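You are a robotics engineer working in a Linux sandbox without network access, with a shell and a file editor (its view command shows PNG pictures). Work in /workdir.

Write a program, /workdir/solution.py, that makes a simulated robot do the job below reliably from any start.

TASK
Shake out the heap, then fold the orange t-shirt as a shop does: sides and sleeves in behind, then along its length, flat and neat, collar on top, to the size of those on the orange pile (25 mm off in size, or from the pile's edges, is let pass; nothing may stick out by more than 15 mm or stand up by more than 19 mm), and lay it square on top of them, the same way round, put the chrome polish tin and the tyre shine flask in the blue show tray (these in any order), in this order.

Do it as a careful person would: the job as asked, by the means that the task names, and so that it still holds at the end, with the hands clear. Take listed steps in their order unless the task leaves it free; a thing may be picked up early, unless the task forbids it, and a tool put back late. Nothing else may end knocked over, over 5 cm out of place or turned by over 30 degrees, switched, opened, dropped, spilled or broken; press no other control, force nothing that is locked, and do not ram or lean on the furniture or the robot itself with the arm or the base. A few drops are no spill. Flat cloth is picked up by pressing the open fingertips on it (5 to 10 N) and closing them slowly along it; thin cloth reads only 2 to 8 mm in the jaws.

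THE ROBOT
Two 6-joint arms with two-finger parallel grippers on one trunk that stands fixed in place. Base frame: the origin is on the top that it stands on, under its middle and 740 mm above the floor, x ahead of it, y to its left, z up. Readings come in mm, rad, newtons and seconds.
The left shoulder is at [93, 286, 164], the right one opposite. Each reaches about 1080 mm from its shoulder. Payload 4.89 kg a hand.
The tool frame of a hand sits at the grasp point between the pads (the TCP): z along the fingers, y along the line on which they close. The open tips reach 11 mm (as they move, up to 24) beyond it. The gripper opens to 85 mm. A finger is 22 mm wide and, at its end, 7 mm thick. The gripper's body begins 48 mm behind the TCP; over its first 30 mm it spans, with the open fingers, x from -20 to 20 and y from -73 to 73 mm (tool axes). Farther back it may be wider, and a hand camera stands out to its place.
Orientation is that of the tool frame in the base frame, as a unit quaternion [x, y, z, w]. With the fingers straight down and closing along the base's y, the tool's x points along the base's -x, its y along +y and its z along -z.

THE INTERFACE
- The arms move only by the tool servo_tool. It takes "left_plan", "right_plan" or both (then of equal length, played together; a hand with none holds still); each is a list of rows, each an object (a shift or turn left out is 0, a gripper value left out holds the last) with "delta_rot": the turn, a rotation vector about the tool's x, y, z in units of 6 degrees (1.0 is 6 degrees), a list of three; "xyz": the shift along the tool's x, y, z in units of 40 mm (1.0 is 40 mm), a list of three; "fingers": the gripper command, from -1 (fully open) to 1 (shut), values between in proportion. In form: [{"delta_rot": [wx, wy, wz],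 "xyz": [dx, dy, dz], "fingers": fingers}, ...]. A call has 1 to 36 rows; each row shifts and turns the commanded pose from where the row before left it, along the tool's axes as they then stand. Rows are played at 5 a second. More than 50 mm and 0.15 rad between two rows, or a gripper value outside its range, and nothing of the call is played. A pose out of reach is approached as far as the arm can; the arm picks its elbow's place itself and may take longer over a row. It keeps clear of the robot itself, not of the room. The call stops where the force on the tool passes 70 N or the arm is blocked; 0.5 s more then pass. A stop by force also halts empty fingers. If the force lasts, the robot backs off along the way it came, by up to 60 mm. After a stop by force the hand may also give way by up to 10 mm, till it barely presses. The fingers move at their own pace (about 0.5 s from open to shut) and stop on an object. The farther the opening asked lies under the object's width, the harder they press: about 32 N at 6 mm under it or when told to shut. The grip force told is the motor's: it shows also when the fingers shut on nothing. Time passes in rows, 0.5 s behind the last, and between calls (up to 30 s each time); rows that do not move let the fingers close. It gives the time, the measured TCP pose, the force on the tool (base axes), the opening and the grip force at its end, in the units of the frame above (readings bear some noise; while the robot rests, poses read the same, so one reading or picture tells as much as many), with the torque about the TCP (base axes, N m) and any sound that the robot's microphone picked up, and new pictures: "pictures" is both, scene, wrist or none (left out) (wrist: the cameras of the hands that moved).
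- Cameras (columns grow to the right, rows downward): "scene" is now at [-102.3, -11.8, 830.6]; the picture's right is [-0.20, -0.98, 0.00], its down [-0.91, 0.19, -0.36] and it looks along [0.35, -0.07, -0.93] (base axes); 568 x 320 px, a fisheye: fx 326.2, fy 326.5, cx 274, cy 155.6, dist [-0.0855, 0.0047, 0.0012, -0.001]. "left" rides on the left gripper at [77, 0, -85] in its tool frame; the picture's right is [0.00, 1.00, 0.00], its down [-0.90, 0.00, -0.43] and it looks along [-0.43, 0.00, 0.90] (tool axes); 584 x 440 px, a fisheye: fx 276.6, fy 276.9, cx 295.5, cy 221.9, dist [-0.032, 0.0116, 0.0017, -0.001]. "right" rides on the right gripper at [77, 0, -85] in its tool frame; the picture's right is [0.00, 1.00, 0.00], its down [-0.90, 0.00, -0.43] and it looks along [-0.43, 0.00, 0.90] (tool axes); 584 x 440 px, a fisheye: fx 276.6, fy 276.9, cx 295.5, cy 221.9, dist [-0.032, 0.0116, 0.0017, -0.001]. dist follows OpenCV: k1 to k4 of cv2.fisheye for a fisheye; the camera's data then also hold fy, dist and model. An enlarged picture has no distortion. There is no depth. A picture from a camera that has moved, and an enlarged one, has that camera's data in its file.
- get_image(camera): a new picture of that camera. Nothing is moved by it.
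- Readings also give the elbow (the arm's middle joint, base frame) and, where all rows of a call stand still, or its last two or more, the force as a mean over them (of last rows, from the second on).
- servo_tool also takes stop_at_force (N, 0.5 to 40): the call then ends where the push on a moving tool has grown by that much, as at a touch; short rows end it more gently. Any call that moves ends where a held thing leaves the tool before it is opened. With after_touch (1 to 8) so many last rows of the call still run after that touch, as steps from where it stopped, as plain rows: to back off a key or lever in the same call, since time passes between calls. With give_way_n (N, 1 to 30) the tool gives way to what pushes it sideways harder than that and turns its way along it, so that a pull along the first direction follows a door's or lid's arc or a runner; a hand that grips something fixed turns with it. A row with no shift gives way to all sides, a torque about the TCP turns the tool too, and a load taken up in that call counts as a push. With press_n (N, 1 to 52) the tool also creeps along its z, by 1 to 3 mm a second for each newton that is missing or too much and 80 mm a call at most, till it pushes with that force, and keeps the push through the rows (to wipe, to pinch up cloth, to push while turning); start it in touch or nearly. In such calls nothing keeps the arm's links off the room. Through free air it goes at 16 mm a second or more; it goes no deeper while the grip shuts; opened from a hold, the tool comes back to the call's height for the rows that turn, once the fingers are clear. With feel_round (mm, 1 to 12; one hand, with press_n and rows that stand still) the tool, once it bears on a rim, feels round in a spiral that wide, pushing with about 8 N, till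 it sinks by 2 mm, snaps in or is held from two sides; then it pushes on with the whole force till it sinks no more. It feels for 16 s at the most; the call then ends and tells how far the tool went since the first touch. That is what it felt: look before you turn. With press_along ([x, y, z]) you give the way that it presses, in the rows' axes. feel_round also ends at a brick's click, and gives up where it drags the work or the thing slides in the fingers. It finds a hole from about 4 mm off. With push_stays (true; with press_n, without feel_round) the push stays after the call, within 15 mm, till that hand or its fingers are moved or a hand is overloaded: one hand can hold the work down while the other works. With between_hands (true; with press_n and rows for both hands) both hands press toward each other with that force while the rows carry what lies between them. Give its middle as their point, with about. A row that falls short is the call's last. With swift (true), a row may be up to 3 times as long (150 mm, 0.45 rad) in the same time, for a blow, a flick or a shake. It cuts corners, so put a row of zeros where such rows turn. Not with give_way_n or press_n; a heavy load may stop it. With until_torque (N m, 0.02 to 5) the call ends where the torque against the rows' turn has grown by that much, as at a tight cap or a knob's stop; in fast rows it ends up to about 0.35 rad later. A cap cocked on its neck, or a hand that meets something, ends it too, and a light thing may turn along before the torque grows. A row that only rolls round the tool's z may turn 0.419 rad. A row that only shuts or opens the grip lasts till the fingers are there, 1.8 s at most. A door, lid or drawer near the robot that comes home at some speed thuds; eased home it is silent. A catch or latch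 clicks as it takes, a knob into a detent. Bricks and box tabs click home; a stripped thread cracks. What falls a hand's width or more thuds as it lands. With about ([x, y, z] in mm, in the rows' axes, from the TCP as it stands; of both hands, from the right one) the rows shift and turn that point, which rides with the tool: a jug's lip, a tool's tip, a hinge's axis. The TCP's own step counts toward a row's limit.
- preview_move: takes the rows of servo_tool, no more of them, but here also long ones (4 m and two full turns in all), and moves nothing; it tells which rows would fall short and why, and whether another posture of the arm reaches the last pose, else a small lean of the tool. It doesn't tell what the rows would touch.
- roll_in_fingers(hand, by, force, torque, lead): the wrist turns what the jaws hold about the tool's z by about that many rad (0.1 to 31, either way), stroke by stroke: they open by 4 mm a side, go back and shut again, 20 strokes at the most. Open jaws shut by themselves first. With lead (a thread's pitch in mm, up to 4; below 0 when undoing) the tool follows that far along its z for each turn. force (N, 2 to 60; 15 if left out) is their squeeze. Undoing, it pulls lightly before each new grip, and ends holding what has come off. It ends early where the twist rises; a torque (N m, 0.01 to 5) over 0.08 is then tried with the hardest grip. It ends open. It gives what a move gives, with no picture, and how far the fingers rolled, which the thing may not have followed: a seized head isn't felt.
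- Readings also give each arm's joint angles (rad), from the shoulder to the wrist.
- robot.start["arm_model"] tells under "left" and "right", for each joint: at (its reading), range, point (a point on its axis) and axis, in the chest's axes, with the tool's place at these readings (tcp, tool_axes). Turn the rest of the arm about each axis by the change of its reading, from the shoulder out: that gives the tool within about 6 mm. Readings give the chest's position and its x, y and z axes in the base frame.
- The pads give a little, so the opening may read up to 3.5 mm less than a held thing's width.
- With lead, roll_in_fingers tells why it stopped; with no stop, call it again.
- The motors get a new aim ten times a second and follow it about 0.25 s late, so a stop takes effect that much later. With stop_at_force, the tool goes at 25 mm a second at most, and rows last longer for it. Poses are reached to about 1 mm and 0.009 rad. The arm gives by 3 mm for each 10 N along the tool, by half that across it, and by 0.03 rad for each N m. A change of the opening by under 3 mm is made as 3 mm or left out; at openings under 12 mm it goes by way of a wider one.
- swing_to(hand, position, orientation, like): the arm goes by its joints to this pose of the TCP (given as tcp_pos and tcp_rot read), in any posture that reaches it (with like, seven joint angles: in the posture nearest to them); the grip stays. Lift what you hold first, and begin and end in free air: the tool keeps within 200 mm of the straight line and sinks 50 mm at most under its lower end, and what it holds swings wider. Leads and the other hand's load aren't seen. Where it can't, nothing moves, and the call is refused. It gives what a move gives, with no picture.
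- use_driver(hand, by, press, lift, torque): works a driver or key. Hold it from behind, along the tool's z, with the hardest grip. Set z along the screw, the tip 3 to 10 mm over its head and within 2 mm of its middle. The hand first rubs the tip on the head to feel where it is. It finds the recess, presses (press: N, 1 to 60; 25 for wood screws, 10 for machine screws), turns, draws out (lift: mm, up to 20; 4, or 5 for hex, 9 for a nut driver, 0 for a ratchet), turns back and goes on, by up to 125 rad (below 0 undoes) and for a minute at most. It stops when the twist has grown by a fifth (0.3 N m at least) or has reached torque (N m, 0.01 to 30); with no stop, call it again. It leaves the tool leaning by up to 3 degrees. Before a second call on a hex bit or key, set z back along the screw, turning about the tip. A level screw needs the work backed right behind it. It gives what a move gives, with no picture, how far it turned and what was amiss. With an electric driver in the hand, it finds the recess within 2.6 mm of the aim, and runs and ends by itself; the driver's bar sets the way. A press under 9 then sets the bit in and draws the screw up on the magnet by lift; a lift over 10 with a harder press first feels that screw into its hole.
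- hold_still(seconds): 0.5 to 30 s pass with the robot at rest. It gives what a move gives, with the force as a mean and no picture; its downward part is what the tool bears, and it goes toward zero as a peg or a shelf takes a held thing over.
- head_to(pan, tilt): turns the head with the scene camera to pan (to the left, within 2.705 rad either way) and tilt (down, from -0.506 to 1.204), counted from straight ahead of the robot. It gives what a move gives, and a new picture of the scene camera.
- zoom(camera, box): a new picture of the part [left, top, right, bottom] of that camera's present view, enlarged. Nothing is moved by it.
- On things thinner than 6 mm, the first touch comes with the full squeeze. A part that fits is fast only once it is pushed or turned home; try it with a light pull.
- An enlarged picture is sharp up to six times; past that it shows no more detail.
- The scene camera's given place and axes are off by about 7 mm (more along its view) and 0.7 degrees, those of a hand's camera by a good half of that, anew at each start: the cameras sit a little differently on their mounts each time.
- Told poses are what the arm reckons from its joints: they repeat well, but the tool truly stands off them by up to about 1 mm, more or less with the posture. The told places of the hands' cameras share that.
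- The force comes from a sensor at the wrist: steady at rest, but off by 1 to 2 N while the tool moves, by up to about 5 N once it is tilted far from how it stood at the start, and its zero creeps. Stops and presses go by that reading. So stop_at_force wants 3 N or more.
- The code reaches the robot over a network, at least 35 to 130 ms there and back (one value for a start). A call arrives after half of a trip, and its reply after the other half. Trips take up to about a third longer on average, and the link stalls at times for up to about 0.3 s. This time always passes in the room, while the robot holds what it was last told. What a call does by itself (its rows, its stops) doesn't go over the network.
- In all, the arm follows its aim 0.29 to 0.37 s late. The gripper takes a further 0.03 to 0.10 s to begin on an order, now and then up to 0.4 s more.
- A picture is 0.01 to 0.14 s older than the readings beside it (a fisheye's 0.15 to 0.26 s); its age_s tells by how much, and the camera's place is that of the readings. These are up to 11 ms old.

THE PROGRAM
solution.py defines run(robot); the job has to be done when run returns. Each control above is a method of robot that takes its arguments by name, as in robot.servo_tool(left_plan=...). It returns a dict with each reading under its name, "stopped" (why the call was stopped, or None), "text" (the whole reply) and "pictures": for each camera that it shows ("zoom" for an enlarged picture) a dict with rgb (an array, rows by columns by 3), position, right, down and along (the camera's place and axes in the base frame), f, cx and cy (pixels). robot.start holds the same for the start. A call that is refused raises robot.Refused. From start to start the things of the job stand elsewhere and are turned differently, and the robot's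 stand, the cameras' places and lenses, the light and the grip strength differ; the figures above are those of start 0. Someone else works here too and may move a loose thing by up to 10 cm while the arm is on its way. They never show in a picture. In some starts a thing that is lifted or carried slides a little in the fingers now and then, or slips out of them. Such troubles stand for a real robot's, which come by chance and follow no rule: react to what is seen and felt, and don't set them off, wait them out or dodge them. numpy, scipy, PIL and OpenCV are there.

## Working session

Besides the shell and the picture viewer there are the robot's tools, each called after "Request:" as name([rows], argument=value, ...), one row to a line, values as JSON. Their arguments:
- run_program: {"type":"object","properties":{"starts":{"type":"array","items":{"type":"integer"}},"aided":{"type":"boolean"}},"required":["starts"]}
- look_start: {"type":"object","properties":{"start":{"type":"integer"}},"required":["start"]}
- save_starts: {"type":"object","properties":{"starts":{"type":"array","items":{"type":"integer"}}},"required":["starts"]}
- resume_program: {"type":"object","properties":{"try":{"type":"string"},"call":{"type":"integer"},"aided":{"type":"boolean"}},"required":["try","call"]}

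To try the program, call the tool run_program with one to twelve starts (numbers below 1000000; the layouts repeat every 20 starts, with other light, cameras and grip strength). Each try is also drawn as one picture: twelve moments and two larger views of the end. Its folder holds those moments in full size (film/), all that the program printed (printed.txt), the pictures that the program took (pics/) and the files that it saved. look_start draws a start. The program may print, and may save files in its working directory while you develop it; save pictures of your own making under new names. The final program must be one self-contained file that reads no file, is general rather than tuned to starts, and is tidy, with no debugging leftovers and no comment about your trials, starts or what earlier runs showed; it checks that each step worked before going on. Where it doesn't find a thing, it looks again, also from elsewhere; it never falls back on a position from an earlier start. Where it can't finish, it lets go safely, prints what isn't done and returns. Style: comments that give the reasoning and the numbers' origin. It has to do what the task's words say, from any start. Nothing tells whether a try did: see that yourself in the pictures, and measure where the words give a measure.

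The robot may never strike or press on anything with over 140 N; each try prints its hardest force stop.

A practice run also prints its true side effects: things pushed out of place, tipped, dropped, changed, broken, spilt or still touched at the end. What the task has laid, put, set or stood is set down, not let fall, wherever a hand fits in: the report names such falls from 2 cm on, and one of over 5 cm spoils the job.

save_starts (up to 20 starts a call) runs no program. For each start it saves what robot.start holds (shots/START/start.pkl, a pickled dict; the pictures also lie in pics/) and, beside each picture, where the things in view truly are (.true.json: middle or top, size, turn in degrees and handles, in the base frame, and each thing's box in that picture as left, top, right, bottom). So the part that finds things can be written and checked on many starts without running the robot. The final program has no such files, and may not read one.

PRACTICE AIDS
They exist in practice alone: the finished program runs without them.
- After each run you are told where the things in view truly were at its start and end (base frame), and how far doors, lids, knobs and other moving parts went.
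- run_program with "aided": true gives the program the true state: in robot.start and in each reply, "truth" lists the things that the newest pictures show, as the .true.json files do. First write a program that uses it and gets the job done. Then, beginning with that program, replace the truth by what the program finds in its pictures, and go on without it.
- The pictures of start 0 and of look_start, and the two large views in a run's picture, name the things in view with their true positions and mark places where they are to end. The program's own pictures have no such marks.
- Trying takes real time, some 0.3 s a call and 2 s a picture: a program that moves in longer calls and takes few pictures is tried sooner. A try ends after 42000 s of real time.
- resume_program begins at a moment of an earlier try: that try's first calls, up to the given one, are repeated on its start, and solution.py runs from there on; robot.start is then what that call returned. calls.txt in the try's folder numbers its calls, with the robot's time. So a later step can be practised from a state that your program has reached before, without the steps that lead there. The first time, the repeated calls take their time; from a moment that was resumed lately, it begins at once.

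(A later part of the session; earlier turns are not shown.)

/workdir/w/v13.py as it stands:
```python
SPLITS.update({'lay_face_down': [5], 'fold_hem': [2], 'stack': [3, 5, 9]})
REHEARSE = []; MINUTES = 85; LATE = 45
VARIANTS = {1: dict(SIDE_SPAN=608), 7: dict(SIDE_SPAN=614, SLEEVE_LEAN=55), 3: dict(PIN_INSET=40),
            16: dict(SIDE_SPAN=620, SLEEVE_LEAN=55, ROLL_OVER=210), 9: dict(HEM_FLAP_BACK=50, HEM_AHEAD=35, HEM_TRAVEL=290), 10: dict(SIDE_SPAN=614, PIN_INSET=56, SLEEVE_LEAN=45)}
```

```bash
cd /workdir; ls; ls w; wc -l w/p1.py w/p2.py w/p3.py w/hx.py w/r1.py w/r2.py w/v13.py; cat w/p1.py
```

```text
pics
runs
shots
sim
solution.py
start0
w
cal.py
clear.py
dry.py
e1.py
e2.py
e3.py
e4.py
geo.py
hx.py
layouts.pkl
lg.sh
lib0.py
lib1.py
m0.png
m1.png
ov.py
p1.py
p2.py
p2_010.py
p2_012.py
p3.py
p3_009.py
p3_010.py
p3_012.py
pr.py
r1.py
r2.py
rv.py
show.py
sites.py
st.py
t.png
t1.png
t2.png
t3.png
t6.png
tt.py
tv.py
tv2.py
v10.py
v11.py
v12.py
v13.py
v9.py
  245 w/p1.py
  263 w/p2.py
  542 w/p3.py
   66 w/hx.py
   39 w/r1.py
   74 w/r2.py
    4 w/v13.py
 1233 total
"""Folds a heaped t-shirt onto the pile of folded ones, then puts the tin and the flask in the tray.

Lengths are in mm and angles in rad. All places are in the bench's axes: u runs along the bench,
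away from the robot, v across it to the left, z up from its top.

The shirt is handled in short actions. Each ends with the shirt lying free, and a picture from
above then decides on the next one, so a slip or a poor fold is simply met by an earlier action:

  heap -> diagonal -> face down, far side folded -> strip -> packet -> turned round -> on the pile
"""
import cv2
import numpy as np
from scipy.spatial.transform import Rotation

L, R = "left", "right"
DEG = np.pi / 180
UP = np.array([0.0, 0.0, 1.0])
TO_BENCH = Rotation.from_rotvec(-45 * DEG * UP)  # the robot is mounted at 45 degrees to its bench
FINGERS_DOWN = Rotation.from_quat([0, 1, 0, 0])

# The arms, from robot.start["arm_model"]: where their feet stand, the shoulder's height, the length
# of upper arm plus forearm, and the wrist's offsets (behind the TCP, sideways, along the last link).
FOOT = {L: np.array([339.0, 255.0]), R: np.array([-255.0, -339.0])}
SHOULDER_Z, ARM_LENGTH, WRIST_BACK, WRIST_SIDE, WRIST_LINK = 164, 817, 242, 134, 100
MAX_STRETCH = 0.985  # of ARM_LENGTH; the elbow's stop is just beyond
# An arm's own foot and shoulder keep its fingertips this far from their axis: on the bench, and above them.
FOOT_CLEARANCE, SHOULDER_CLEARANCE = 140, 105
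OPEN, FINGER, FINGER_WIDTH = 85, 7, 22


class Trouble(Exception):
    """An action did not work out. The hands let go and the scene is looked at again."""


def vec(*values):
    return np.array(values, float)


def norm(a):
    return np.linalg.norm(a, axis=-1)


def unit(a):
    return a / norm(a)


def heading(angle):
    return vec(np.cos(angle), np.sin(angle))


def angle_of(d):
    return np.arctan2(d[1], d[0])


def left_of(d):
    return vec(-d[1], d[0])


def right_of(d):
    return vec(d[1], -d[0])


def wrap(angle, period=2 * np.pi):
    return (angle + period / 2) % period - period / 2


# ------------------------------------------------------------------------------------------ arms

def tip_reach(gap):
    """How far the fingertips stand beyond the TCP: they swing on 57 mm links, from 11 to 24 mm."""
    return np.sqrt(57 ** 2 - (gap / 2 - 5.5) ** 2) - 32.7


def tilt(lean):
    """The turn that makes downward fingers point towards `lean`, by as many rad as it is long."""
    return Rotation.from_rotvec([lean[1], -lean[0], 0])


class Pose:
    """A hand, told by the point between its fingertips, since that is what holds the cloth.

    yaw is the way the hand's camera faces; the jaws close across it. gap None keeps the opening.
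    """

    def __init__(self, at, z, yaw, lean=(0, 0), gap=None):
        self.at, self.z, self.yaw, self.lean, self.gap = vec(*at), z, yaw, vec(*lean), gap

    @classmethod
    def of(cls, tips, rotation, near_yaw=0):
        along = rotation.apply(UP)
        lean = along[:2] / max(norm(along[:2]), 1e-9) * np.arccos(np.clip(-along[2], -1, 1))
        facing = (tilt(lean).inv() * rotation).apply([-1, 0, 0])
        return cls(tips[:2], tips[2], near_yaw + wrap(angle_of(facing) - near_yaw), lean)

    @property
    def tips(self):
        return vec(*self.at, self.z)

    @property
    def rotation(self):
        return tilt(self.lean) * Rotation.from_rotvec(self.yaw * UP) * FINGERS_DOWN

    def but(self, **changes):
        return Pose(**{**vars(self), **changes})

    def turned(self, rotvec):
        """Turned about the fingertips."""
        return Pose.of(self.tips, Rotation.from_rotvec(rotvec) * self.rotation, self.yaw).but(gap=self.gap)

    def towards(self, other, share):
        return Pose(*(getattr(self, k) + share * (getattr(other, k) - getattr(self, k))
                      for k in ("at", "z", "yaw", "lean")))


def arm_stretch(hand, tcp, along):
    """How far the arm is stretched (1 is straight), and its wrist's distance from its foot's axis."""
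    wrist = tcp - WRIST_BACK * along - vec(*FOOT[hand], SHOULDER_Z)
    radius = norm(wrist[..., :2])
    offset = np.arcsin(WRIST_SIDE / np.maximum(radius, WRIST_SIDE))
    swing = np.arctan2(wrist[..., 1], wrist[..., 0]) + (offset if hand == L else -offset)
    side = np.stack([-np.sin(swing), np.cos(swing), 0 * swing], -1)
    link = np.cross(along, side)
    forearm_end = wrist - WRIST_LINK * link / (norm(link)[..., None] + 1e-9)
    return np.sqrt(np.maximum(norm(forearm_end) ** 2 - WRIST_SIDE ** 2, 0)) / ARM_LENGTH, radius


def within_reach(hand, pose, gap):
    """The TCP and rotation for a pose, leaned about the fingertips as little as the arm needs."""
    outward = unit(pose.at - FOOT[hand])
    angles = np.arange(-100, 101) * DEG
    turns = Rotation.from_rotvec(np.outer(angles, [outward[1], -outward[0], 0]))
    along = turns.apply(pose.rotation.apply(UP))
    tcp = pose.tips - tip_reach(gap) * along
    stretch, radius = arm_stretch(hand, tcp, along)
    # Near the bench the wrist must stay 268 mm from the foot's axis to clear the shoulder, above it 240.
    least_radius = np.interp(pose.z, [80, 180], [268, 240])
    excess = np.maximum(stretch - MAX_STRETCH, 0) * ARM_LENGTH + np.maximum(least_radius - radius, 0)
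    best = int(np.argmin(excess + np.abs(angles) + 1e3 * (along[:, 2] > 0.05)))
    return tcp[best], turns[best] * pose.rotation


def resting(hand, pose, height):
    """The pose raised or lowered till the lowest corner of its fingertips is at that height."""
    rise_x, rise_y, _ = np.abs(within_reach(hand, pose.but(z=height + 10), pose.gap)[1].as_matrix()[2])
    return pose.but(z=height + FINGER_WIDTH / 2 * rise_x + (pose.gap / 2 + FINGER) * rise_y)


class Arms:
    """Turns waypoints into rows of servo_tool, and keeps the newest readings."""

    def __init__(self, robot):
        self.robot, self.state = robot, robot.start
        self.asked = {hand: self.gap(hand) for hand in (L, R)}

    def gap(self, hand):
        return min(self.state[hand + "_grip_width"], OPEN)

    def push(self, hand):
        """The upward force on the hand. Its zero creeps, so only differences count."""
        return self.state[hand + "_contact_force"][2]

    def moment(self, hand):
        return TO_BENCH.apply(self.state[hand + "_moment"])

    def tool(self, hand):
        return (TO_BENCH.apply(self.state[hand + "_tcp_pos"]),
                TO_BENCH * Rotation.from_quat(self.state[hand + "_tcp_rot"]))

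    def pose(self, hand):
        tcp, rotation = self.tool(hand)
        joints = self.state[hand + "_joint angles"]
        # The first and last joint tell on which turn the yaw is, so that no move winds the wrist up.
        rough_yaw = (joints[0] - joints[-1]) * (1 if hand == R else -1) - 45 * DEG
        return Pose.of(tcp + tip_reach(self.asked[hand]) * rotation.apply(UP), rotation, rough_yaw)

    def rows(self, ways, steps):
        """The rows for each hand, evenly paced within each leg, and the leg that each row belongs to."""
        last = {hand: self.tool(hand) for hand in ways}
        start = {hand: self.pose(hand) for hand in ways}
        gaps = dict(self.asked)
        plans, legs = {hand: [] for hand in ways}, []
        for leg, step in enumerate(steps):
            goal = {hand: way[min(leg, len(way) - 1)] for hand, way in ways.items()}
            before = dict(gaps)
            gaps.update({hand: g.gap for hand, g in goal.items() if g.gap is not None})

            def tool_at(hand, share):
                gap = before[hand] + share * (gaps[hand] - before[hand])
                return within_reach(hand, start[hand].towards(goal[hand], share), gap)

            turn = np.clip(step / 340, 0.14, 0.42)  # just under the limits of plain and swift rows
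            shares, effort = np.linspace(0, 1, 13), np.zeros(13)
            for hand in ways:
                tools = [last[hand]] + [tool_at(hand, s) for s in shares[1:]]
                for i, (a, b) in enumerate(zip(tools, tools[1:]), 1):
                    effort[i] = max(effort[i], norm(b[0] - a[0]) / step, (a[1].inv() * b[1]).magnitude() / turn, 1e-6)
            count = int(np.ceil(effort.sum()))
            for share in np.interp(np.arange(1, count + 1) / count, np.cumsum(effort) / effort.sum(), shares):
                moves = {}
                for hand in ways:
                    (p0, r0), (p1, r1) = last[hand], tool_at(hand, share)
                    moves[hand] = (p1 - p0, (r0.inv() * r1).as_rotvec(), r0)
                    last[hand] = p1, r1
                # The lean for reach can set in abruptly; such a row is cut up to stay within the limits.
                limit = 3 if step > 50 else 1
                parts = int(max(max(norm(d) / 49.5, norm(w) / 0.149) for d, w, _ in moves.values()) / limit) + 1
                for part in range(parts):
                    legs.append(leg)
                    for hand, (shift, spin, r0) in moves.items():
                        axes = r0 * Rotation.from_rotvec(spin * part / parts)
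                        row = {"xyz": (axes.inv().apply(shift) / parts / 40).tolist(),
                               "delta_rot": (spin / parts / (6 * DEG)).tolist()}
                        if goal[hand].gap is not None:
                            row["fingers"] = float(1 - 2 * goal[hand].gap / OPEN)
                        plans[hand].append(row)
            start = goal
        return plans, legs

    def move(self, ways, step=48, **options):
        """Plays the hands' lists of poses together. step is the mm per row, one for all legs or one each."""
        count = max(map(len, ways.values()))
        steps = list(np.broadcast_to(step, count))
        plans, legs = self.rows(ways, steps)
        if max(steps) > 50:
            options["swift"] = True
        for first in range(0, len(legs), 36):
            part = {hand: plan[first:first + 36] for hand, plan in plans.items()}
            self.state = self.robot.servo_tool(**{hand + "_plan": rows for hand, rows in part.items()}, **options)
            short = [int(text.split()[1].strip(",")) for key, text in self.state.items() if "out of reach" in key]
            for hand, rows in part.items():
                for row in rows[:min(short, default=36)]:
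                    self.asked[hand] = (1 - row["fingers"]) * OPEN / 2 if "fingers" in row else self.asked[hand]
            if self.state["stopped"]:
                self.asked.update({hand: self.gap(hand) for hand in ways})
                if "stop_at_force" in options:
                    return
                raise Trouble("a move was stopped: " + self.state["stopped"])
            if short:
                # A row that falls short ends the call. A waypoint may be skipped, the goal may not.
                leg = legs[first + min(short) - 1] + 1
                if leg < count:
                    rest = {hand: way[min(leg, len(way) - 1):] for hand, way in ways.items()}
                    return self.move(rest, steps[leg:], **{k: v for k, v in options.items() if k != "swift"})
                if any(norm(self.pose(hand).tips - way[-1].tips) > 15 for hand, way in ways.items()):
                    raise Trouble("a hand can't get to its goal")
```

```bash
cd /workdir; cat w/p2.py
```

```text
# -------------------------------------------------------------------------------------- pictures

# The shirt lying flat, measured from above: x across from its middle, y from the hem.
HALF_WIDTH, HALF_SPAN, LENGTH = 229, 352, 667  # to the side seam, to the sleeve's tip, to the collar's points
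COLLAR_WIDTH, NECK_DEPTH = 152, 23  # between the collar's points
PILE_WIDTH, PILE_LENGTH, PILE_TOP = 286, 372, 39
FOLD_X = PILE_WIDTH / 2
CUFF_TO_FOLD = 240
TRAY_TOP, TRAY_FLOOR, BOARD_TOP = 30, 4, 10
TIN_WIDTH, TIN_HEIGHT = 52, 36
FLASK_WIDTH, FLASK_DEPTH, FLASK_SHOULDER, FLASK_HEIGHT = 44, 30, 85, 103


class Box:
    """A rectangle on the bench. `axis` runs along its length."""

    def __init__(self, middle, axis, width, length):
        self.middle, self.axis, self.width, self.length = middle, axis, width, length
        self.across = right_of(axis)

    @classmethod
    def around(cls, points):
        middle, (a, b), degrees = cv2.minAreaRect(points.astype(np.float32))
        axis = heading(degrees * DEG) if a > b else left_of(heading(degrees * DEG))
        return cls(vec(*middle), axis if axis[1] > 0 else -axis, min(a, b), max(a, b))

    def point(self, x, y):
        return self.middle + x * self.across + y * self.axis

    def corners(self, margin=0):
        x, y = self.width / 2 + margin, self.length / 2 + margin
        return np.array([self.point(x, y), self.point(-x, y), self.point(-x, -y), self.point(x, -y)])

    def outside(self, points):
        """How far points lie outside; negative within."""
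        d = points - self.middle
        return np.maximum(np.abs(d @ self.across) - self.width / 2, np.abs(d @ self.axis) - self.length / 2)


class Picture:
    """An enlarged picture of a hand's camera; those have no distortion."""

    def __init__(self, picture, shift):
        self.rgb, self.f, self.centre = picture["rgb"], picture["f"], vec(picture["cx"], picture["cy"])
        self.position = TO_BENCH.apply(picture["position"]) + shift
        self.axes = TO_BENCH.apply([picture[k] for k in ("right", "down", "along")])

    def pixels(self, points):
        d = (points - self.position) @ self.axes.T
        return self.centre + self.f * d[..., :2] / np.maximum(d[..., 2:], 1)

    def seen_on(self, points, z, plane):
        """Where points at height z appear on a map of another plane."""
        eye = self.position
        return eye[:2] + (points - eye[:2]) * (eye[2] - plane) / (eye[2] - z)


class Map:
    """A picture redrawn to scale on the level plane at height z, its colours relative to the grey bench."""

    def __init__(self, picture, z, low, high, cell=1.5):
        self.picture, self.z, self.low, self.cell = picture, z, vec(*low), cell
        self.places = np.stack(np.meshgrid(*(np.arange(a, b, cell) for a, b in zip(low, high))), -1)
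        pixels = picture.pixels(np.dstack([self.places, np.full(self.places.shape[:2], z)])).astype(np.float32)
        rgb = cv2.GaussianBlur(cv2.remap(picture.rgb, pixels, None, cv2.INTER_LINEAR), (3, 3), 0) + 1.0
        whole = picture.rgb[::4, ::4].reshape(-1, 3) + 1.0
        green, blue = whole[:, 1] / whole[:, 0], whole[:, 2] / whole[:, 0]
        grey = whole[(green > 0.84) & (blue > 0.68) & (blue < 1.3) & (whole[:, 0] > 70)]
        self.rgb = rgb / (np.median(grey, 0) if len(grey) else 128)
        self.seen = rgb.sum(-1) > 4
        self.green, self.blue = self.rgb[..., 1] / self.rgb[..., 0], self.rgb[..., 2] / self.rgb[..., 0]

    def cells(self, points):
        return np.round((points - self.low) / self.cell).astype(np.int32)

    def disc(self, diameter):
        return cv2.getStructuringElement(cv2.MORPH_ELLIPSE, (int(diameter / self.cell) | 1,) * 2)

    def is_plain(self):
        return (np.abs(self.green - 1) < 0.08) & (np.abs(self.blue - 1) < 0.17) & self.seen

    def is_blue(self):
        return (self.blue > 1.8) & (self.blue > 1.25 * self.green)

    def is_green(self):
        return (self.green > 1.3) & (self.green > 1.3 * self.blue)

    def is_wood(self):
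        return (self.green > 0.7) & (self.green < 0.92) & (self.blue > 0.35) & (self.blue < 0.75)

    def is_orange(self):
        # The cloth has green/red 0.48, and 0.69 where it blurs half into the bench. Parts of the
        # wooden floor reach that too, so the looser test only counts right beside plain cloth.
        sure = cv2.morphologyEx(np.uint8((self.green < 0.6) & (self.blue < 0.42)), cv2.MORPH_OPEN, self.disc(7))
        return (self.green < 0.69) & (self.blue < 0.55) & (cv2.dilate(sure, self.disc(13)) > 0)

    def blobs(self, mask, least_area, bridge=3):
        """The patches of a mask, largest first, with holes filled and gaps up to `bridge` closed."""
        mask = cv2.morphologyEx(np.uint8(mask), cv2.MORPH_CLOSE, self.disc(bridge))
        mask = cv2.morphologyEx(mask, cv2.MORPH_OPEN, self.disc(5))
        contours, _ = cv2.findContours(mask, cv2.RETR_EXTERNAL, cv2.CHAIN_APPROX_NONE)
        contours = [c for c in contours if cv2.contourArea(c) * self.cell ** 2 > least_area]
        return [Blob(self, c) for c in sorted(contours, key=cv2.contourArea, reverse=True)]

    def hidden_by(self, box, height):
        """The cells that a thing of that height covers in this picture."""
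        corners = box.corners(8)
        seen = np.vstack([self.picture.seen_on(corners, z, self.z) for z in (0, height)])
        mask = np.zeros(self.seen.shape, np.uint8)
        return cv2.fillConvexPoly(mask, cv2.convexHull(self.cells(seen)), 1) > 0


class Blob:
    """A patch on a map."""

    def __init__(self, chart, contour):
        self.map = chart
        self.mask = cv2.drawContours(np.zeros(chart.seen.shape, np.uint8), [contour], -1, 1, -1) > 0
        self.outline = chart.low + contour[:, 0] * chart.cell
        self.points = chart.places[self.mask]
        self.middle, self.area = self.points.mean(0), len(self.points) * chart.cell ** 2
        self.box = Box.around(self.outline)
        self.fill = self.area / (self.box.width * self.box.length)

    def extreme(self, direction):
        return self.outline[np.argmax(self.outline @ direction)]

    def edge(self, start, direction):
        """Where the patch ends on the line through `start`, going along `direction`."""
        d = self.outline - start
        along = (d @ direction)[np.abs(d @ left_of(direction)) < 3]
        if not len(along):
            raise Trouble("the shirt's outline is not where it should be")
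        return start + along.max() * direction

    def inward(self, point):
        """The direction from a point of the outline into the patch."""
        return unit(self.points[norm(self.points - point) < 45].mean(0) - point)

    def print_middle(self):
        """The middle of the white print, which is on the shirt's front; None if it doesn't show."""
        white = self.mask & (self.map.green > 0.8) & (self.map.rgb[..., 1] > 0.95)
        white &= cv2.erode(np.uint8(self.mask), self.map.disc(25)) > 0
        # Its white parts cover about 5000 mm^2.
        return self.map.places[white].mean(0) if white.sum() * self.map.cell ** 2 > 2500 else None

    def walk(self, start, distance, direction):
        """The point of the outline at that distance from `start`, on the side that `direction` tells."""
        ring = self.outline[np.abs(norm(self.outline - start) - distance) < 2]
        if not len(ring):
            raise Trouble("the shirt's outline is not where it should be")
        return ring[np.argmax(ring @ direction)]

    def collar(self):
        """The middle between the collar's points and the way it faces: the hull bridges the neck there."""
        hull = cv2.convexHull(self.outline.astype(np.float32))[:, 0].astype(float)
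        found = []
        for a, b in zip(hull, np.roll(hull, 1, 0)):
            top, axis = (a + b) / 2, left_of(unit(b - a))
            axis = axis * np.sign((top - self.middle) @ axis)
            if abs(norm(b - a) - COLLAR_WIDTH) < 30 and unit(top - self.middle) @ axis > 0.9:
                found.append((abs((top - self.edge(top, axis)) @ axis - NECK_DEPTH), top, axis))
        misfit, *collar = min(found, key=lambda entry: entry[0], default=[np.inf])
        return collar if misfit < 14 else None


def bench_edges(chart):
    """v of the bench's right and left edge: the widest band in which its grey shows."""
    share = chart.is_plain()[:, np.abs(chart.places[0, :, 0] - 560) < 220].mean(1)
    ends = np.flatnonzero(np.diff(np.r_[0, share > 0.12, 0])).reshape(-1, 2)
    if not len(ends):
        raise Trouble("the bench is not in view")
    return chart.low[1] + ends[np.argmax(np.diff(ends)), :] * chart.cell


def as_diagonal(shirt):
    """Grips for lay_face_down and the shirt's axis at the first, if it lies as lay_diagonal leaves it.

    The sleeve that hung free then lies flat at the near left, its top edge running away from the robot.
    """
    corner, cuff = shirt.extreme(vec(0, -1)), shirt.extreme(vec(-1, 1))
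    if norm(shirt.outline - cuff).max() < 400:
        return None
    # From the sleeve's tip it is 254 to where the side fold meets the shoulder, at 34 degrees to the hem.
    shoulder = shirt.walk(cuff, CUFF_TO_FOLD, vec(1, 1))
    top_edge = unit(shoulder - cuff)
    axis = heading(angle_of(top_edge) + 56 * DEG)
    bulge = (shirt.edge((cuff + shoulder) / 2, left_of(top_edge)) - cuff) @ left_of(top_edge)
    square = norm(shirt.edge(cuff + 25 * top_edge, right_of(top_edge)) - cuff)
    # The cuff is 135 wide with the armpit's notch behind it.
    if abs(angle_of(top_edge)) < 40 * DEG and abs(bulge - 5) < 17 and square > 90 and 400 < norm(shoulder - corner) < 650:
        return shoulder - 20 * axis, corner + 18 * shirt.inward(corner), axis
    return None


def as_flat(shirt, top, axis):
    """The same grips on a shirt that lies either face up, if its near half is spread out."""
    across = right_of(axis)
    corner = shirt.extreme(-across - 1.5 * axis)
    side, hem = (unit(shirt.walk(corner, 150, way) - corner) for way in (axis, across))
    # With one side folded in it still covers 250000 mm^2, and its collar's middle is 705 from a hem corner.
    if axis[1] < 0.8 or shirt.area < 215000 or not 630 < norm(top - corner) < 735 or abs(side @ hem) > 0.4:
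        return None
    shoulder = shirt.edge(top - FOLD_X * across, axis)
    return shoulder - 20 * axis, corner + 18 * shirt.inward(corner), axis


def as_half_folded(shirt, top, axis):
    """A point of the far fold, its direction, and the near sleeve's tip and hem corner, if all lie right."""
    for _ in range(2):
        fold = np.array([shirt.edge(top - y * axis, right_of(axis)) for y in np.linspace(70, 570, 9)])
        axis = unit(fold[:4].mean(0) - fold[5:].mean(0))
    across = right_of(axis)
    tip, corner = shirt.extreme(-across), shirt.extreme(-across - 1.5 * axis)
    places = (np.array([fold.mean(0), tip, corner]) - top) @ across
    if np.ptp(fold @ across) < 35 and (np.abs(places - (FOLD_X, -HALF_SPAN, -HALF_WIDTH)) < (35, 60, 70)).all():
        return fold.mean(0), axis, tip, corner
    return None


def as_folded(shirt, axis):
    """The rectangle of a shirt whose sides are folded in, and how far its outline strays from it."""
    for _ in range(2):
        along = (shirt.outline - shirt.middle) @ axis
        # The shoulders slope for the top 35 mm, and the other end's corners are rounded.
        stations = shirt.middle + np.outer(np.linspace(along.min() + 40, along.max() - 65, 9), axis)
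        sides = [np.array([shirt.edge(s, side * right_of(axis)) for s in stations]) for side in (-1, 1)]
        centres = np.mean(sides, 0)
        axis = unit(centres[5:].mean(0) - centres[:4].mean(0))
    middle, across = centres.mean(0), right_of(axis)
    bottom = np.mean([shirt.edge(middle + x * across, -axis) for x in np.linspace(-80, 80, 5)], 0) @ axis
    top = (shirt.outline @ axis).max()
    box = Box(middle + ((top + bottom) / 2 - middle @ axis) * axis, axis, norm(sides[1] - sides[0]).mean(), top - bottom)
    return box, max(np.abs(box.outside(np.vstack(sides))).max(), box.outside(shirt.outline).max())


def find_tray(picture, near):
    chart = Map(picture, TRAY_TOP, near - 250, near + 250)
    return next((b.box for b in chart.blobs(chart.is_blue(), 1.5e4, 9) if 110 < b.box.width < 160), None)


def find_flask(picture, near):
    """The flask's green shoulders. Its sides show as well unless the camera is right above it."""
    chart = Map(picture, BOARD_TOP + FLASK_SHOULDER, near - 250, near + 250, 1)
    return next((b.box for b in chart.blobs(chart.is_green(), 500, 25)), None)


def find_tin(picture, near):
    """The tin's lid mirrors the room, so it is known by its round rim rather than by a colour."""
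    chart = Map(picture, BOARD_TOP + TIN_HEIGHT, near - 250, near + 250, 1)
    shade = cv2.GaussianBlur(np.log(chart.rgb), (0, 0), 1)
    slope_v, slope_u = np.gradient(shade, axis=(0, 1))
    rim = []
    for d in heading(np.arange(0, 360, 10) * DEG).T:
        outward, sideways = (np.abs(slope_u * a + slope_v * b).max(-1) for a, b in (d, left_of(d)))
        edge = cv2.dilate(np.clip((outward - sideways) / 0.03, 0, 1), chart.disc(3))
        rim.append(np.roll(edge, -np.round(TIN_WIDTH / 2 * d[::-1]).astype(int), (0, 1)))
    score = cv2.GaussianBlur(np.mean(rim, 0), (0, 0), 1)
    best = np.unravel_index(np.argmax(score), score.shape)
    # All of the rim has to show: the flask and the tray's corners make up as much as 0.87 of a circle.
    return Box(chart.places[best], vec(0, 1), TIN_WIDTH, TIN_WIDTH) if score[best] > 0.9 else None
```

```bash
cd /workdir; sed -n 1,280p w/p3.py
```

```text
# ----------------------------------------------------------------------------------------- grips

ACROSS_SHIRT = {L: -90 * DEG, R: 90 * DEG}  # yaws that close the jaws along u, with the cameras turned outward
SIDES = {L: 1, R: -1}  # the left hand takes the far side of a folded shirt
STRIP_THICKNESS, PACKET_THICKNESS = 7, 14  # 4 and 8 sheets, as they read in the jaws
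PIN_INSET = 48


def pinch(hand, at, yaw, gap):
    """The poses, from open to shut, that gather a ridge of cloth between the fingertips."""
    lean = Pose.of(vec(*at, 0), within_reach(hand, Pose(at, 0, yaw), gap)[1]).lean
    if norm(lean) > 0.5 * DEG:
        # Both tips must bear on the cloth, so a hand that has to lean closes across its lean.
        outward = angle_of(at - FOOT[hand])
        yaw, lean = outward, unit(lean) * (norm(lean) + 3 * DEG)
        at = at + unit(lean) * 11 * min(1, norm(lean) / 0.3)
    # Two sheets lie 3.4 high, and 2 deeper makes the 7 N that the pinch wants.
    return [resting(hand, Pose(at, 0, yaw, lean, gap * share), 1.4) for share in (1, 0.7, 0.4, 0, 0)]


def scoop(hand, edge, inward, yaw, thickness, inset, floor=0):
    """The poses that take a folded edge with all its layers.

    The inner fingertip pins the cloth while the outer one sweeps along the floor and in under it.
    """
    poses = []
    for gap in np.linspace(inset + 22, thickness, 5):
        # Leaning further, the wrist would come down to the height of the flask.
        lean = min(np.arcsin(thickness / (gap + FINGER)), 27 * DEG)
        at = edge + inward * (inset - (gap + FINGER) / 2 * np.cos(lean))
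        poses.append(resting(hand, Pose(at, 0, yaw, lean * inward, gap), floor - 1.5))
    return poses + [poses[-1].but(gap=0)]


# ------------------------------------------------------------------------------------------- job

VIEW = [146, 0, 446, 300]  # the part of a hand's picture that the fingers leave free
CAMERA_BEHIND = 77
OVERVIEW = Pose((460, -130), 620, 0)  # from here the left camera sees the bench's whole width
PARKED = Pose((60, -480), 390, 45 * DEG)  # here the right arm is out of that view

SIDE_SPAN = 610  # from the shoulder's grip to the hem corner's
HEM_AHEAD = 20
HEM_FLAP_BACK = 62
FOLD_WIDTH = 294
SLEEVE_LEAN = 25
HEM_TRAVEL = 278
SLIDE_FORCE, TURN_RADIUS, TURN_LAG = 8, 85, 3 * DEG
ROLL_OVER = 195
CARRY_BEYOND_HEM = 25
FOOT_FROM_EDGE = 130
CARRY_REACH = 1050
MOST_ACTIONS = 30


def above(point):
    """A hand's pose from which a folded shirt at that point fills the part of its picture that is used."""
    return Pose(point + vec(CAMERA_BEHIND - 60, 0), 440, 0)


class Job:
    def __init__(self, robot):
        self.robot, self.arms = robot, Arms(robot)
        self.shift = np.zeros(3)

    # ---- looking

    def picture(self, hand):
        self.robot.hold_still(seconds=0.5)  # a picture is up to 0.26 s old
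        zoom = self.robot.zoom(camera=hand, box=VIEW)["pictures"]["zoom"]
        return Picture(zoom, self.shift * (hand == L))

    def withdraw(self, left):
        """Lifts both hands, parks the right one and brings the left one to a pose."""
        now = {hand: self.arms.pose(hand) for hand in (L, R)}
        ways = {hand: [pose.but(z=max(pose.z, 190), gap=OPEN)] for hand, pose in now.items()}
        ways[L] += [left.but(z=min(left.z, max(now[L].z, 390))), left]
        ways[R] += [PARKED.but(at=(250, -480), z=340)] * int(norm(now[R].at - PARKED.at) > 250) + [PARKED]
        self.arms.move(ways, 140)

    def survey(self):
        """Finds the bench's edges, the pile, and the free lane between it and the things by the robot."""
        self.withdraw(OVERVIEW)
        ahead = self.picture(L)
        # Turned half round about itself, the camera errs the opposite way, which reveals its error.
        self.arms.move({L: [OVERVIEW.but(at=2 * ahead.position[:2] - OVERVIEW.at, yaw=-180 * DEG)]}, 140)
        behind = self.picture(L)
        a, b = (np.float32(np.log(Map(p, 10, (180 + m, -480 + m), (680 - m, 60 - m), 1).blue))
                for p, m in ((ahead, 25), (behind, 0)))
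        self.shift = (vec(*cv2.minMaxLoc(cv2.matchTemplate(b, a, cv2.TM_CCOEFF_NORMED))[3], 25) - 25) / 2
        ahead.position += self.shift
        behind.position -= self.shift

        self.right_edge, self.left_edge = bench_edges(Map(ahead, 0, (200, -600), (900, 450)))
        chart = Map(behind, BOARD_TOP, (0, self.right_edge + 8), (400, 60))
        trays, boards = chart.blobs(chart.is_blue(), 5000), chart.blobs(chart.is_wood(), 3000)
        chart = Map(ahead, PILE_TOP, (400, self.right_edge), (1100, self.left_edge))
        orange = chart.blobs(chart.is_orange(), 3e4)
        if not (trays and boards and orange):
            raise Trouble("the tray, the board or the pile is not in view")
        self.things_end = max(blob.outline[:, 0].max() for blob in trays + boards)
        self.tray, self.board = trays[0].box, Box.around(np.vstack([blob.outline for blob in boards]))
        self.home = self.pile = self.find_pile(max(orange, key=lambda blob: blob.middle[0]).middle)
        self.lane = (self.things_end + self.home.corners()[:, 0].min()) / 2

    def find_pile(self, near, top=PILE_TOP, beside=None):
        """The pile seen from right above, where none of its sides show. `beside` is a box to ignore."""
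        for _ in range(3):
            self.withdraw(above(near))
            chart = Map(self.picture(L), top, near - 300, near + 300)
            mask = chart.is_orange() & ~(chart.hidden_by(beside, PILE_TOP) if beside else False)
            for blob in chart.blobs(mask, 5e4)[:1]:
                box = blob.box
                if norm(box.middle - near) < 45 and abs(box.length - PILE_LENGTH) < 60:
                    self.pile_seen = blob
                    axis = max(box.axis, box.across, -box.across, key=lambda d: d[1])
                    return Box(box.middle + 4 * axis, axis, PILE_WIDTH, PILE_LENGTH)
                near = box.middle
        raise Trouble("the pile can't be made out")

    def shirt_from(self, pose, z):
        self.withdraw(pose)
        chart = Map(self.picture(L), z, (90, self.right_edge + 2), (940, self.left_edge - 2))
        return next(iter(chart.blobs(chart.is_orange() & ~chart.hidden_by(self.pile, PILE_TOP), 1.5e4, 9)), None)

    def find_shirt(self):
        for side in (0, -120, 120):
            shirt = self.shirt_from(OVERVIEW.but(at=OVERVIEW.at + vec(0, side)), 8)
            if shirt and shirt.fill > 0.8 and shirt.box.width > 240 and shirt.box.length < 470:
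                # A packet is some 35 mm high, so its outline is true only from right above.
                shirt = self.shirt_from(above(shirt.middle), 18)
            if shirt:
                return shirt
        raise Trouble("the shirt is not on the bench")

    # ---- taking hold of cloth and letting go

    def take(self, grips, force=7):
        """Comes down with open fingers, corrects the height by the force felt, and closes."""
        arms = self.arms
        ways = {}
        for hand, (first, *_) in grips.items():
            now = arms.pose(hand)
            halfway = now.towards(first, 0.6).but(z=max(0.6 * now.z, 200), gap=first.gap)
            ways[hand] = [halfway, first.but(z=first.z + 120), first.but(z=first.z + 55)]
        arms.move(ways, [140, 140, 70])
        free = {hand: arms.push(hand) for hand in grips}
        arms.move({hand: [poses[0].but(z=poses[0].z + 15), poses[0]] for hand, poses in grips.items()}, [45, 20])
        closing = {}
        for hand, poses in grips.items():
            # The arm gives 0.3 mm for each N.
            rise = np.clip(0.3 * (arms.push(hand) - free[hand] - force), -2.5, 12)
            offset = arms.pose(hand).z - poses[0].z + rise
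            closing[hand] = [pose.but(z=pose.z + offset) for pose in poses]
        arms.move(closing)
        for hand in grips:
            if arms.gap(hand) < 1.2:
                raise Trouble(f"the {hand} hand caught no cloth")

    def lay(self, ways, opening, step=48):
        """Follows the ways, then goes through each hand's opening poses and lifts clear."""
        count = len(ways[L])
        ways = {hand: ways[hand] + poses + [poses[-1].but(z=poses[-1].z + 45)] for hand, poses in opening.items()}
        self.arms.move(ways, list(np.broadcast_to(step, count)) + [48] * (len(ways[L]) - count))

    def lay_pinched(self, ways, step=48):
        ends = {hand: way[-1] for hand, way in ways.items()}
        self.lay(ways, {hand: [end.but(z=end.z + dz, gap=40) for dz in (1, 2, 4)] for hand, end in ends.items()}, step)

    def put_down(self):
        """After a mishap: lays whatever cloth is still held into the lane, and opens both hands."""
        arms = self.arms
        now = {hand: arms.pose(hand) for hand in (L, R)}
        held = [pose for hand, pose in now.items() if arms.asked[hand] < 20 and arms.gap(hand) > 1.2]
        if held and max(pose.z for pose in held) > 60:
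            # Both hands shift alike, so that they don't pull against each other.
            shift = vec(self.lane, self.right_edge + 280) - np.mean([pose.at for pose in held], 0)
            ways = {hand: [pose.but(z=max(pose.z, 300)), OVERVIEW if hand == L else PARKED] for hand, pose in now.items()}
            ways.update({hand: [pose.but(z=max(pose.z, 300))] * 2 + [pose.but(at=pose.at + shift, z=z) for z in (300, 30)]
                         for hand, pose in now.items() if pose in held})
            try:
                arms.move(ways, 80)
            except Trouble as trouble:
                print("Letting go here, since", trouble)
        arms.move({hand: [arms.pose(hand).but(gap=50)] * 2 for hand in (L, R)})

    # ---- from the heap to the flat shirt

    def shake_out(self, shirt):
        """Hangs the shirt from its most outlying tip, shakes it and takes its lowest corner too."""
        outline = shirt.outline
        free = (self.pile.outside(outline) > 50) & (norm(outline - FOOT[L]) > 160) & (outline[:, 0] > self.things_end + 30)
        tip = outline[np.argmax(norm(outline - shirt.middle) * free)]
        inward = shirt.inward(tip)
        # The hand always faces the cloth, so that it hangs the same way round each time.
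        midway = angle_of(tip - FOOT[L]) + 14 * DEG  # the yaw at the middle of the wrist's range
        yaw = midway + np.clip(wrap(angle_of(inward) - midway), -165 * DEG, 165 * DEG)
        self.take({L: pinch(L, tip + 18 * inward, yaw, 70)}, 6)

        # Its diagonal is 777 long, so at 860 it hangs free.
        spot = vec(self.lane + 15, self.right_edge + 250)
        high = Pose(spot, 860, ACROSS_SHIRT[L], 60 * DEG * unit(spot - FOOT[L]))
        low = high.but(z=770)
        foot, line = vec(self.lane - 45, self.right_edge + FOOT_FROM_EDGE), heading(77 * DEG)
        left = [self.arms.pose(L).but(z=180), high.but(z=580, lean=(0, 0)), high] + [low, low, high, high] * 2
        left += [Pose(foot, z, high.yaw) for z in (830, 765)]
        # Lowered at 45 degrees, the cloth is laid down from its lowest corner on without being dragged.
        left += [Pose(foot + s * line, 765 - s, high.yaw) for s in (120, 260, 450)]
        above = Pose(foot + 20 * line, 240, angle_of(line))
        waiting = above.but(at=foot - vec(260, 40), z=330)
        right = [PARKED] * (len(left) - 3) + [waiting, waiting.towards(above, 0.3), above]
        self.arms.move({L: left, R: right}, [100, 100, 100] + [120] * 8 + [100, 70, 70, 70, 70])

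        chart = Map(self.picture(R), 5, (foot[0] - 150, self.right_edge + 2), foot + vec(190, 280))
        for tail in chart.blobs(chart.is_orange(), 1500, 9)[:1]:
            corner = tail.extreme(-line)
            self.take({R: pinch(R, corner + 18 * tail.inward(corner), angle_of(line), 60)})
            # A shirt that hung shorter than its diagonal has touched down later.
            return self.lay_diagonal(735 - max((corner - foot) @ line - 80, 0))
        raise Trouble("the shirt's lowest corner is not in view")

    def lay_diagonal(self, span):
        """Held by a sleeve and the opposite hem corner, the other sleeve hangs lowest and is laid out flat."""
        lane, edge = self.lane, self.right_edge
        hang, onward = vec(max(lane - 420, 115), min(edge + 418, -62)), heading(-70 * DEG)
        stages = [  # the right hand's place and height; from it to the left hand: angle, share of the span
            (self.arms.pose(R).at, 260, 75, 0.75), ((lane - 255, edge + 180), 540, 47, 0.9), (hang, 520, 20, 1),
            (hang - 20 * onward, 450, 20, 1), (hang + 220 * onward, 210, 20, 1),
            ((lane - 150, edge + 110), 110, 33, 0.65), ((lane - 110, edge + 50), 12, 43, 0.46)]
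        right = [Pose(at, z, 35 * DEG) for at, z, _, _ in stages]
        left = [Pose(at + span * share * heading(degrees * DEG), z, -145 * DEG) for at, z, degrees, share in stages]
        left[0], left[-1] = left[0].but(z=420, yaw=-110 * DEG), left[-1].but(z=22)
        self.lay_pinched({L: left, R: right}, [80, 80, 80, 55, 55, 55, 55])

    def far_fold_site(self):
        """Where the far fold is to lie: its hem end and its direction."""
        def drawback(site):
            hem, axis = site
            across = right_of(axis)
            top_edge = hem + np.linspace(LENGTH * axis - 219 * across, 490 * axis - 495 * across, 15)
            clashes = (25 - self.pile.outside(hem + np.outer(np.arange(0, 640, 10), axis)).min(),
                       self.things_end + 25 - (hem - (FOLD_X + HALF_WIDTH) * across)[0],
                       88 - norm(top_edge - FOOT[L]).min())
            overhang = self.right_edge + 38 - hem[1] + max((FOLD_X + HALF_WIDTH) * across[1], 0)
            # The further out, the less of the near sleeve comes to lie on the tray.
            return 10 * np.maximum(clashes, 0).sum() + abs(overhang) + 300 * abs(axis[0]) - 0.2 * hem[0]

        # The right hand reaches out to u = 730 at the hem.
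        return min(((vec(u, self.right_edge + dv), heading(degrees * DEG)) for u in range(560, 731, 10)
                    for dv in range(-60, 61, 10) for degrees in range(84, 99, 2)), key=drawback)

    def lay_face_down(self, shoulder, corner, shoulder_axis):
        """Hangs the shirt from one side and lays it down away from the robot, which turns it over.

        The left hand holds it on the fold line, so that sleeve hangs in by itself and comes to lie on top.
        """
        self.take({L: pinch(L, shoulder, angle_of(-shoulder_axis), 45), R: pinch(R, corner, ACROSS_SHIRT[R], 45)})
        hem, axis = self.far_fold_site()
        across = right_of(axis)
        # The lower sleeve hangs 120 below the body. It touches down first, further in, and so lies outward.
        stages = [  # of the left hand and of the right one: how far beyond the fold, how high
            (-330, 470, -330, 540), (-520, 520, -390 + HEM_AHEAD, 590), (-520, 485, -390 + HEM_AHEAD, 555), (-390, 385, -385 + HEM_AHEAD, 458),
            (-300, 300, -297 + HEM_AHEAD, 372), (-180, 185, -180 + HEM_AHEAD, 258), (-30, 35, 5 + HEM_AHEAD / 2, 95), (-5, 14, -15, 62), (0, 10, -HEM_FLAP_BACK, 16)]
        ways = {L: [self.arms.pose(L).but(z=170)], R: [self.arms.pose(R).but(z=210)]}
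        for left_x, left_z, right_x, right_z in stages:
            length = np.sqrt(SIDE_SPAN ** 2 - (left_x - right_x) ** 2 - (left_z - right_z) ** 2)
            left = hem + left_x * across + (14 + length) * axis
            # Both hands give way to the right while the left one passes its own foot.
            give = vec(0, min(FOOT[L][1] - 112 + 0.45 * max(left[0] - 370, 0) - left[1], 0))
            ways[L].append(Pose(left + give, left_z, angle_of(-axis)))
            ways[R].append(Pose(hem + right_x * across + 14 * axis + give, right_z, angle_of(axis)))
        self.lay_pinched(ways, [80, 80, 70, 20, 48, 48, 48, 48, 35, 30])

    # ---- folding

    def fold_side(self, shirt, fold, axis, tip, corner):
        """Turns the near side over like a page, by its sleeve's tip and its hem corner."""
        across = right_of(axis)
```

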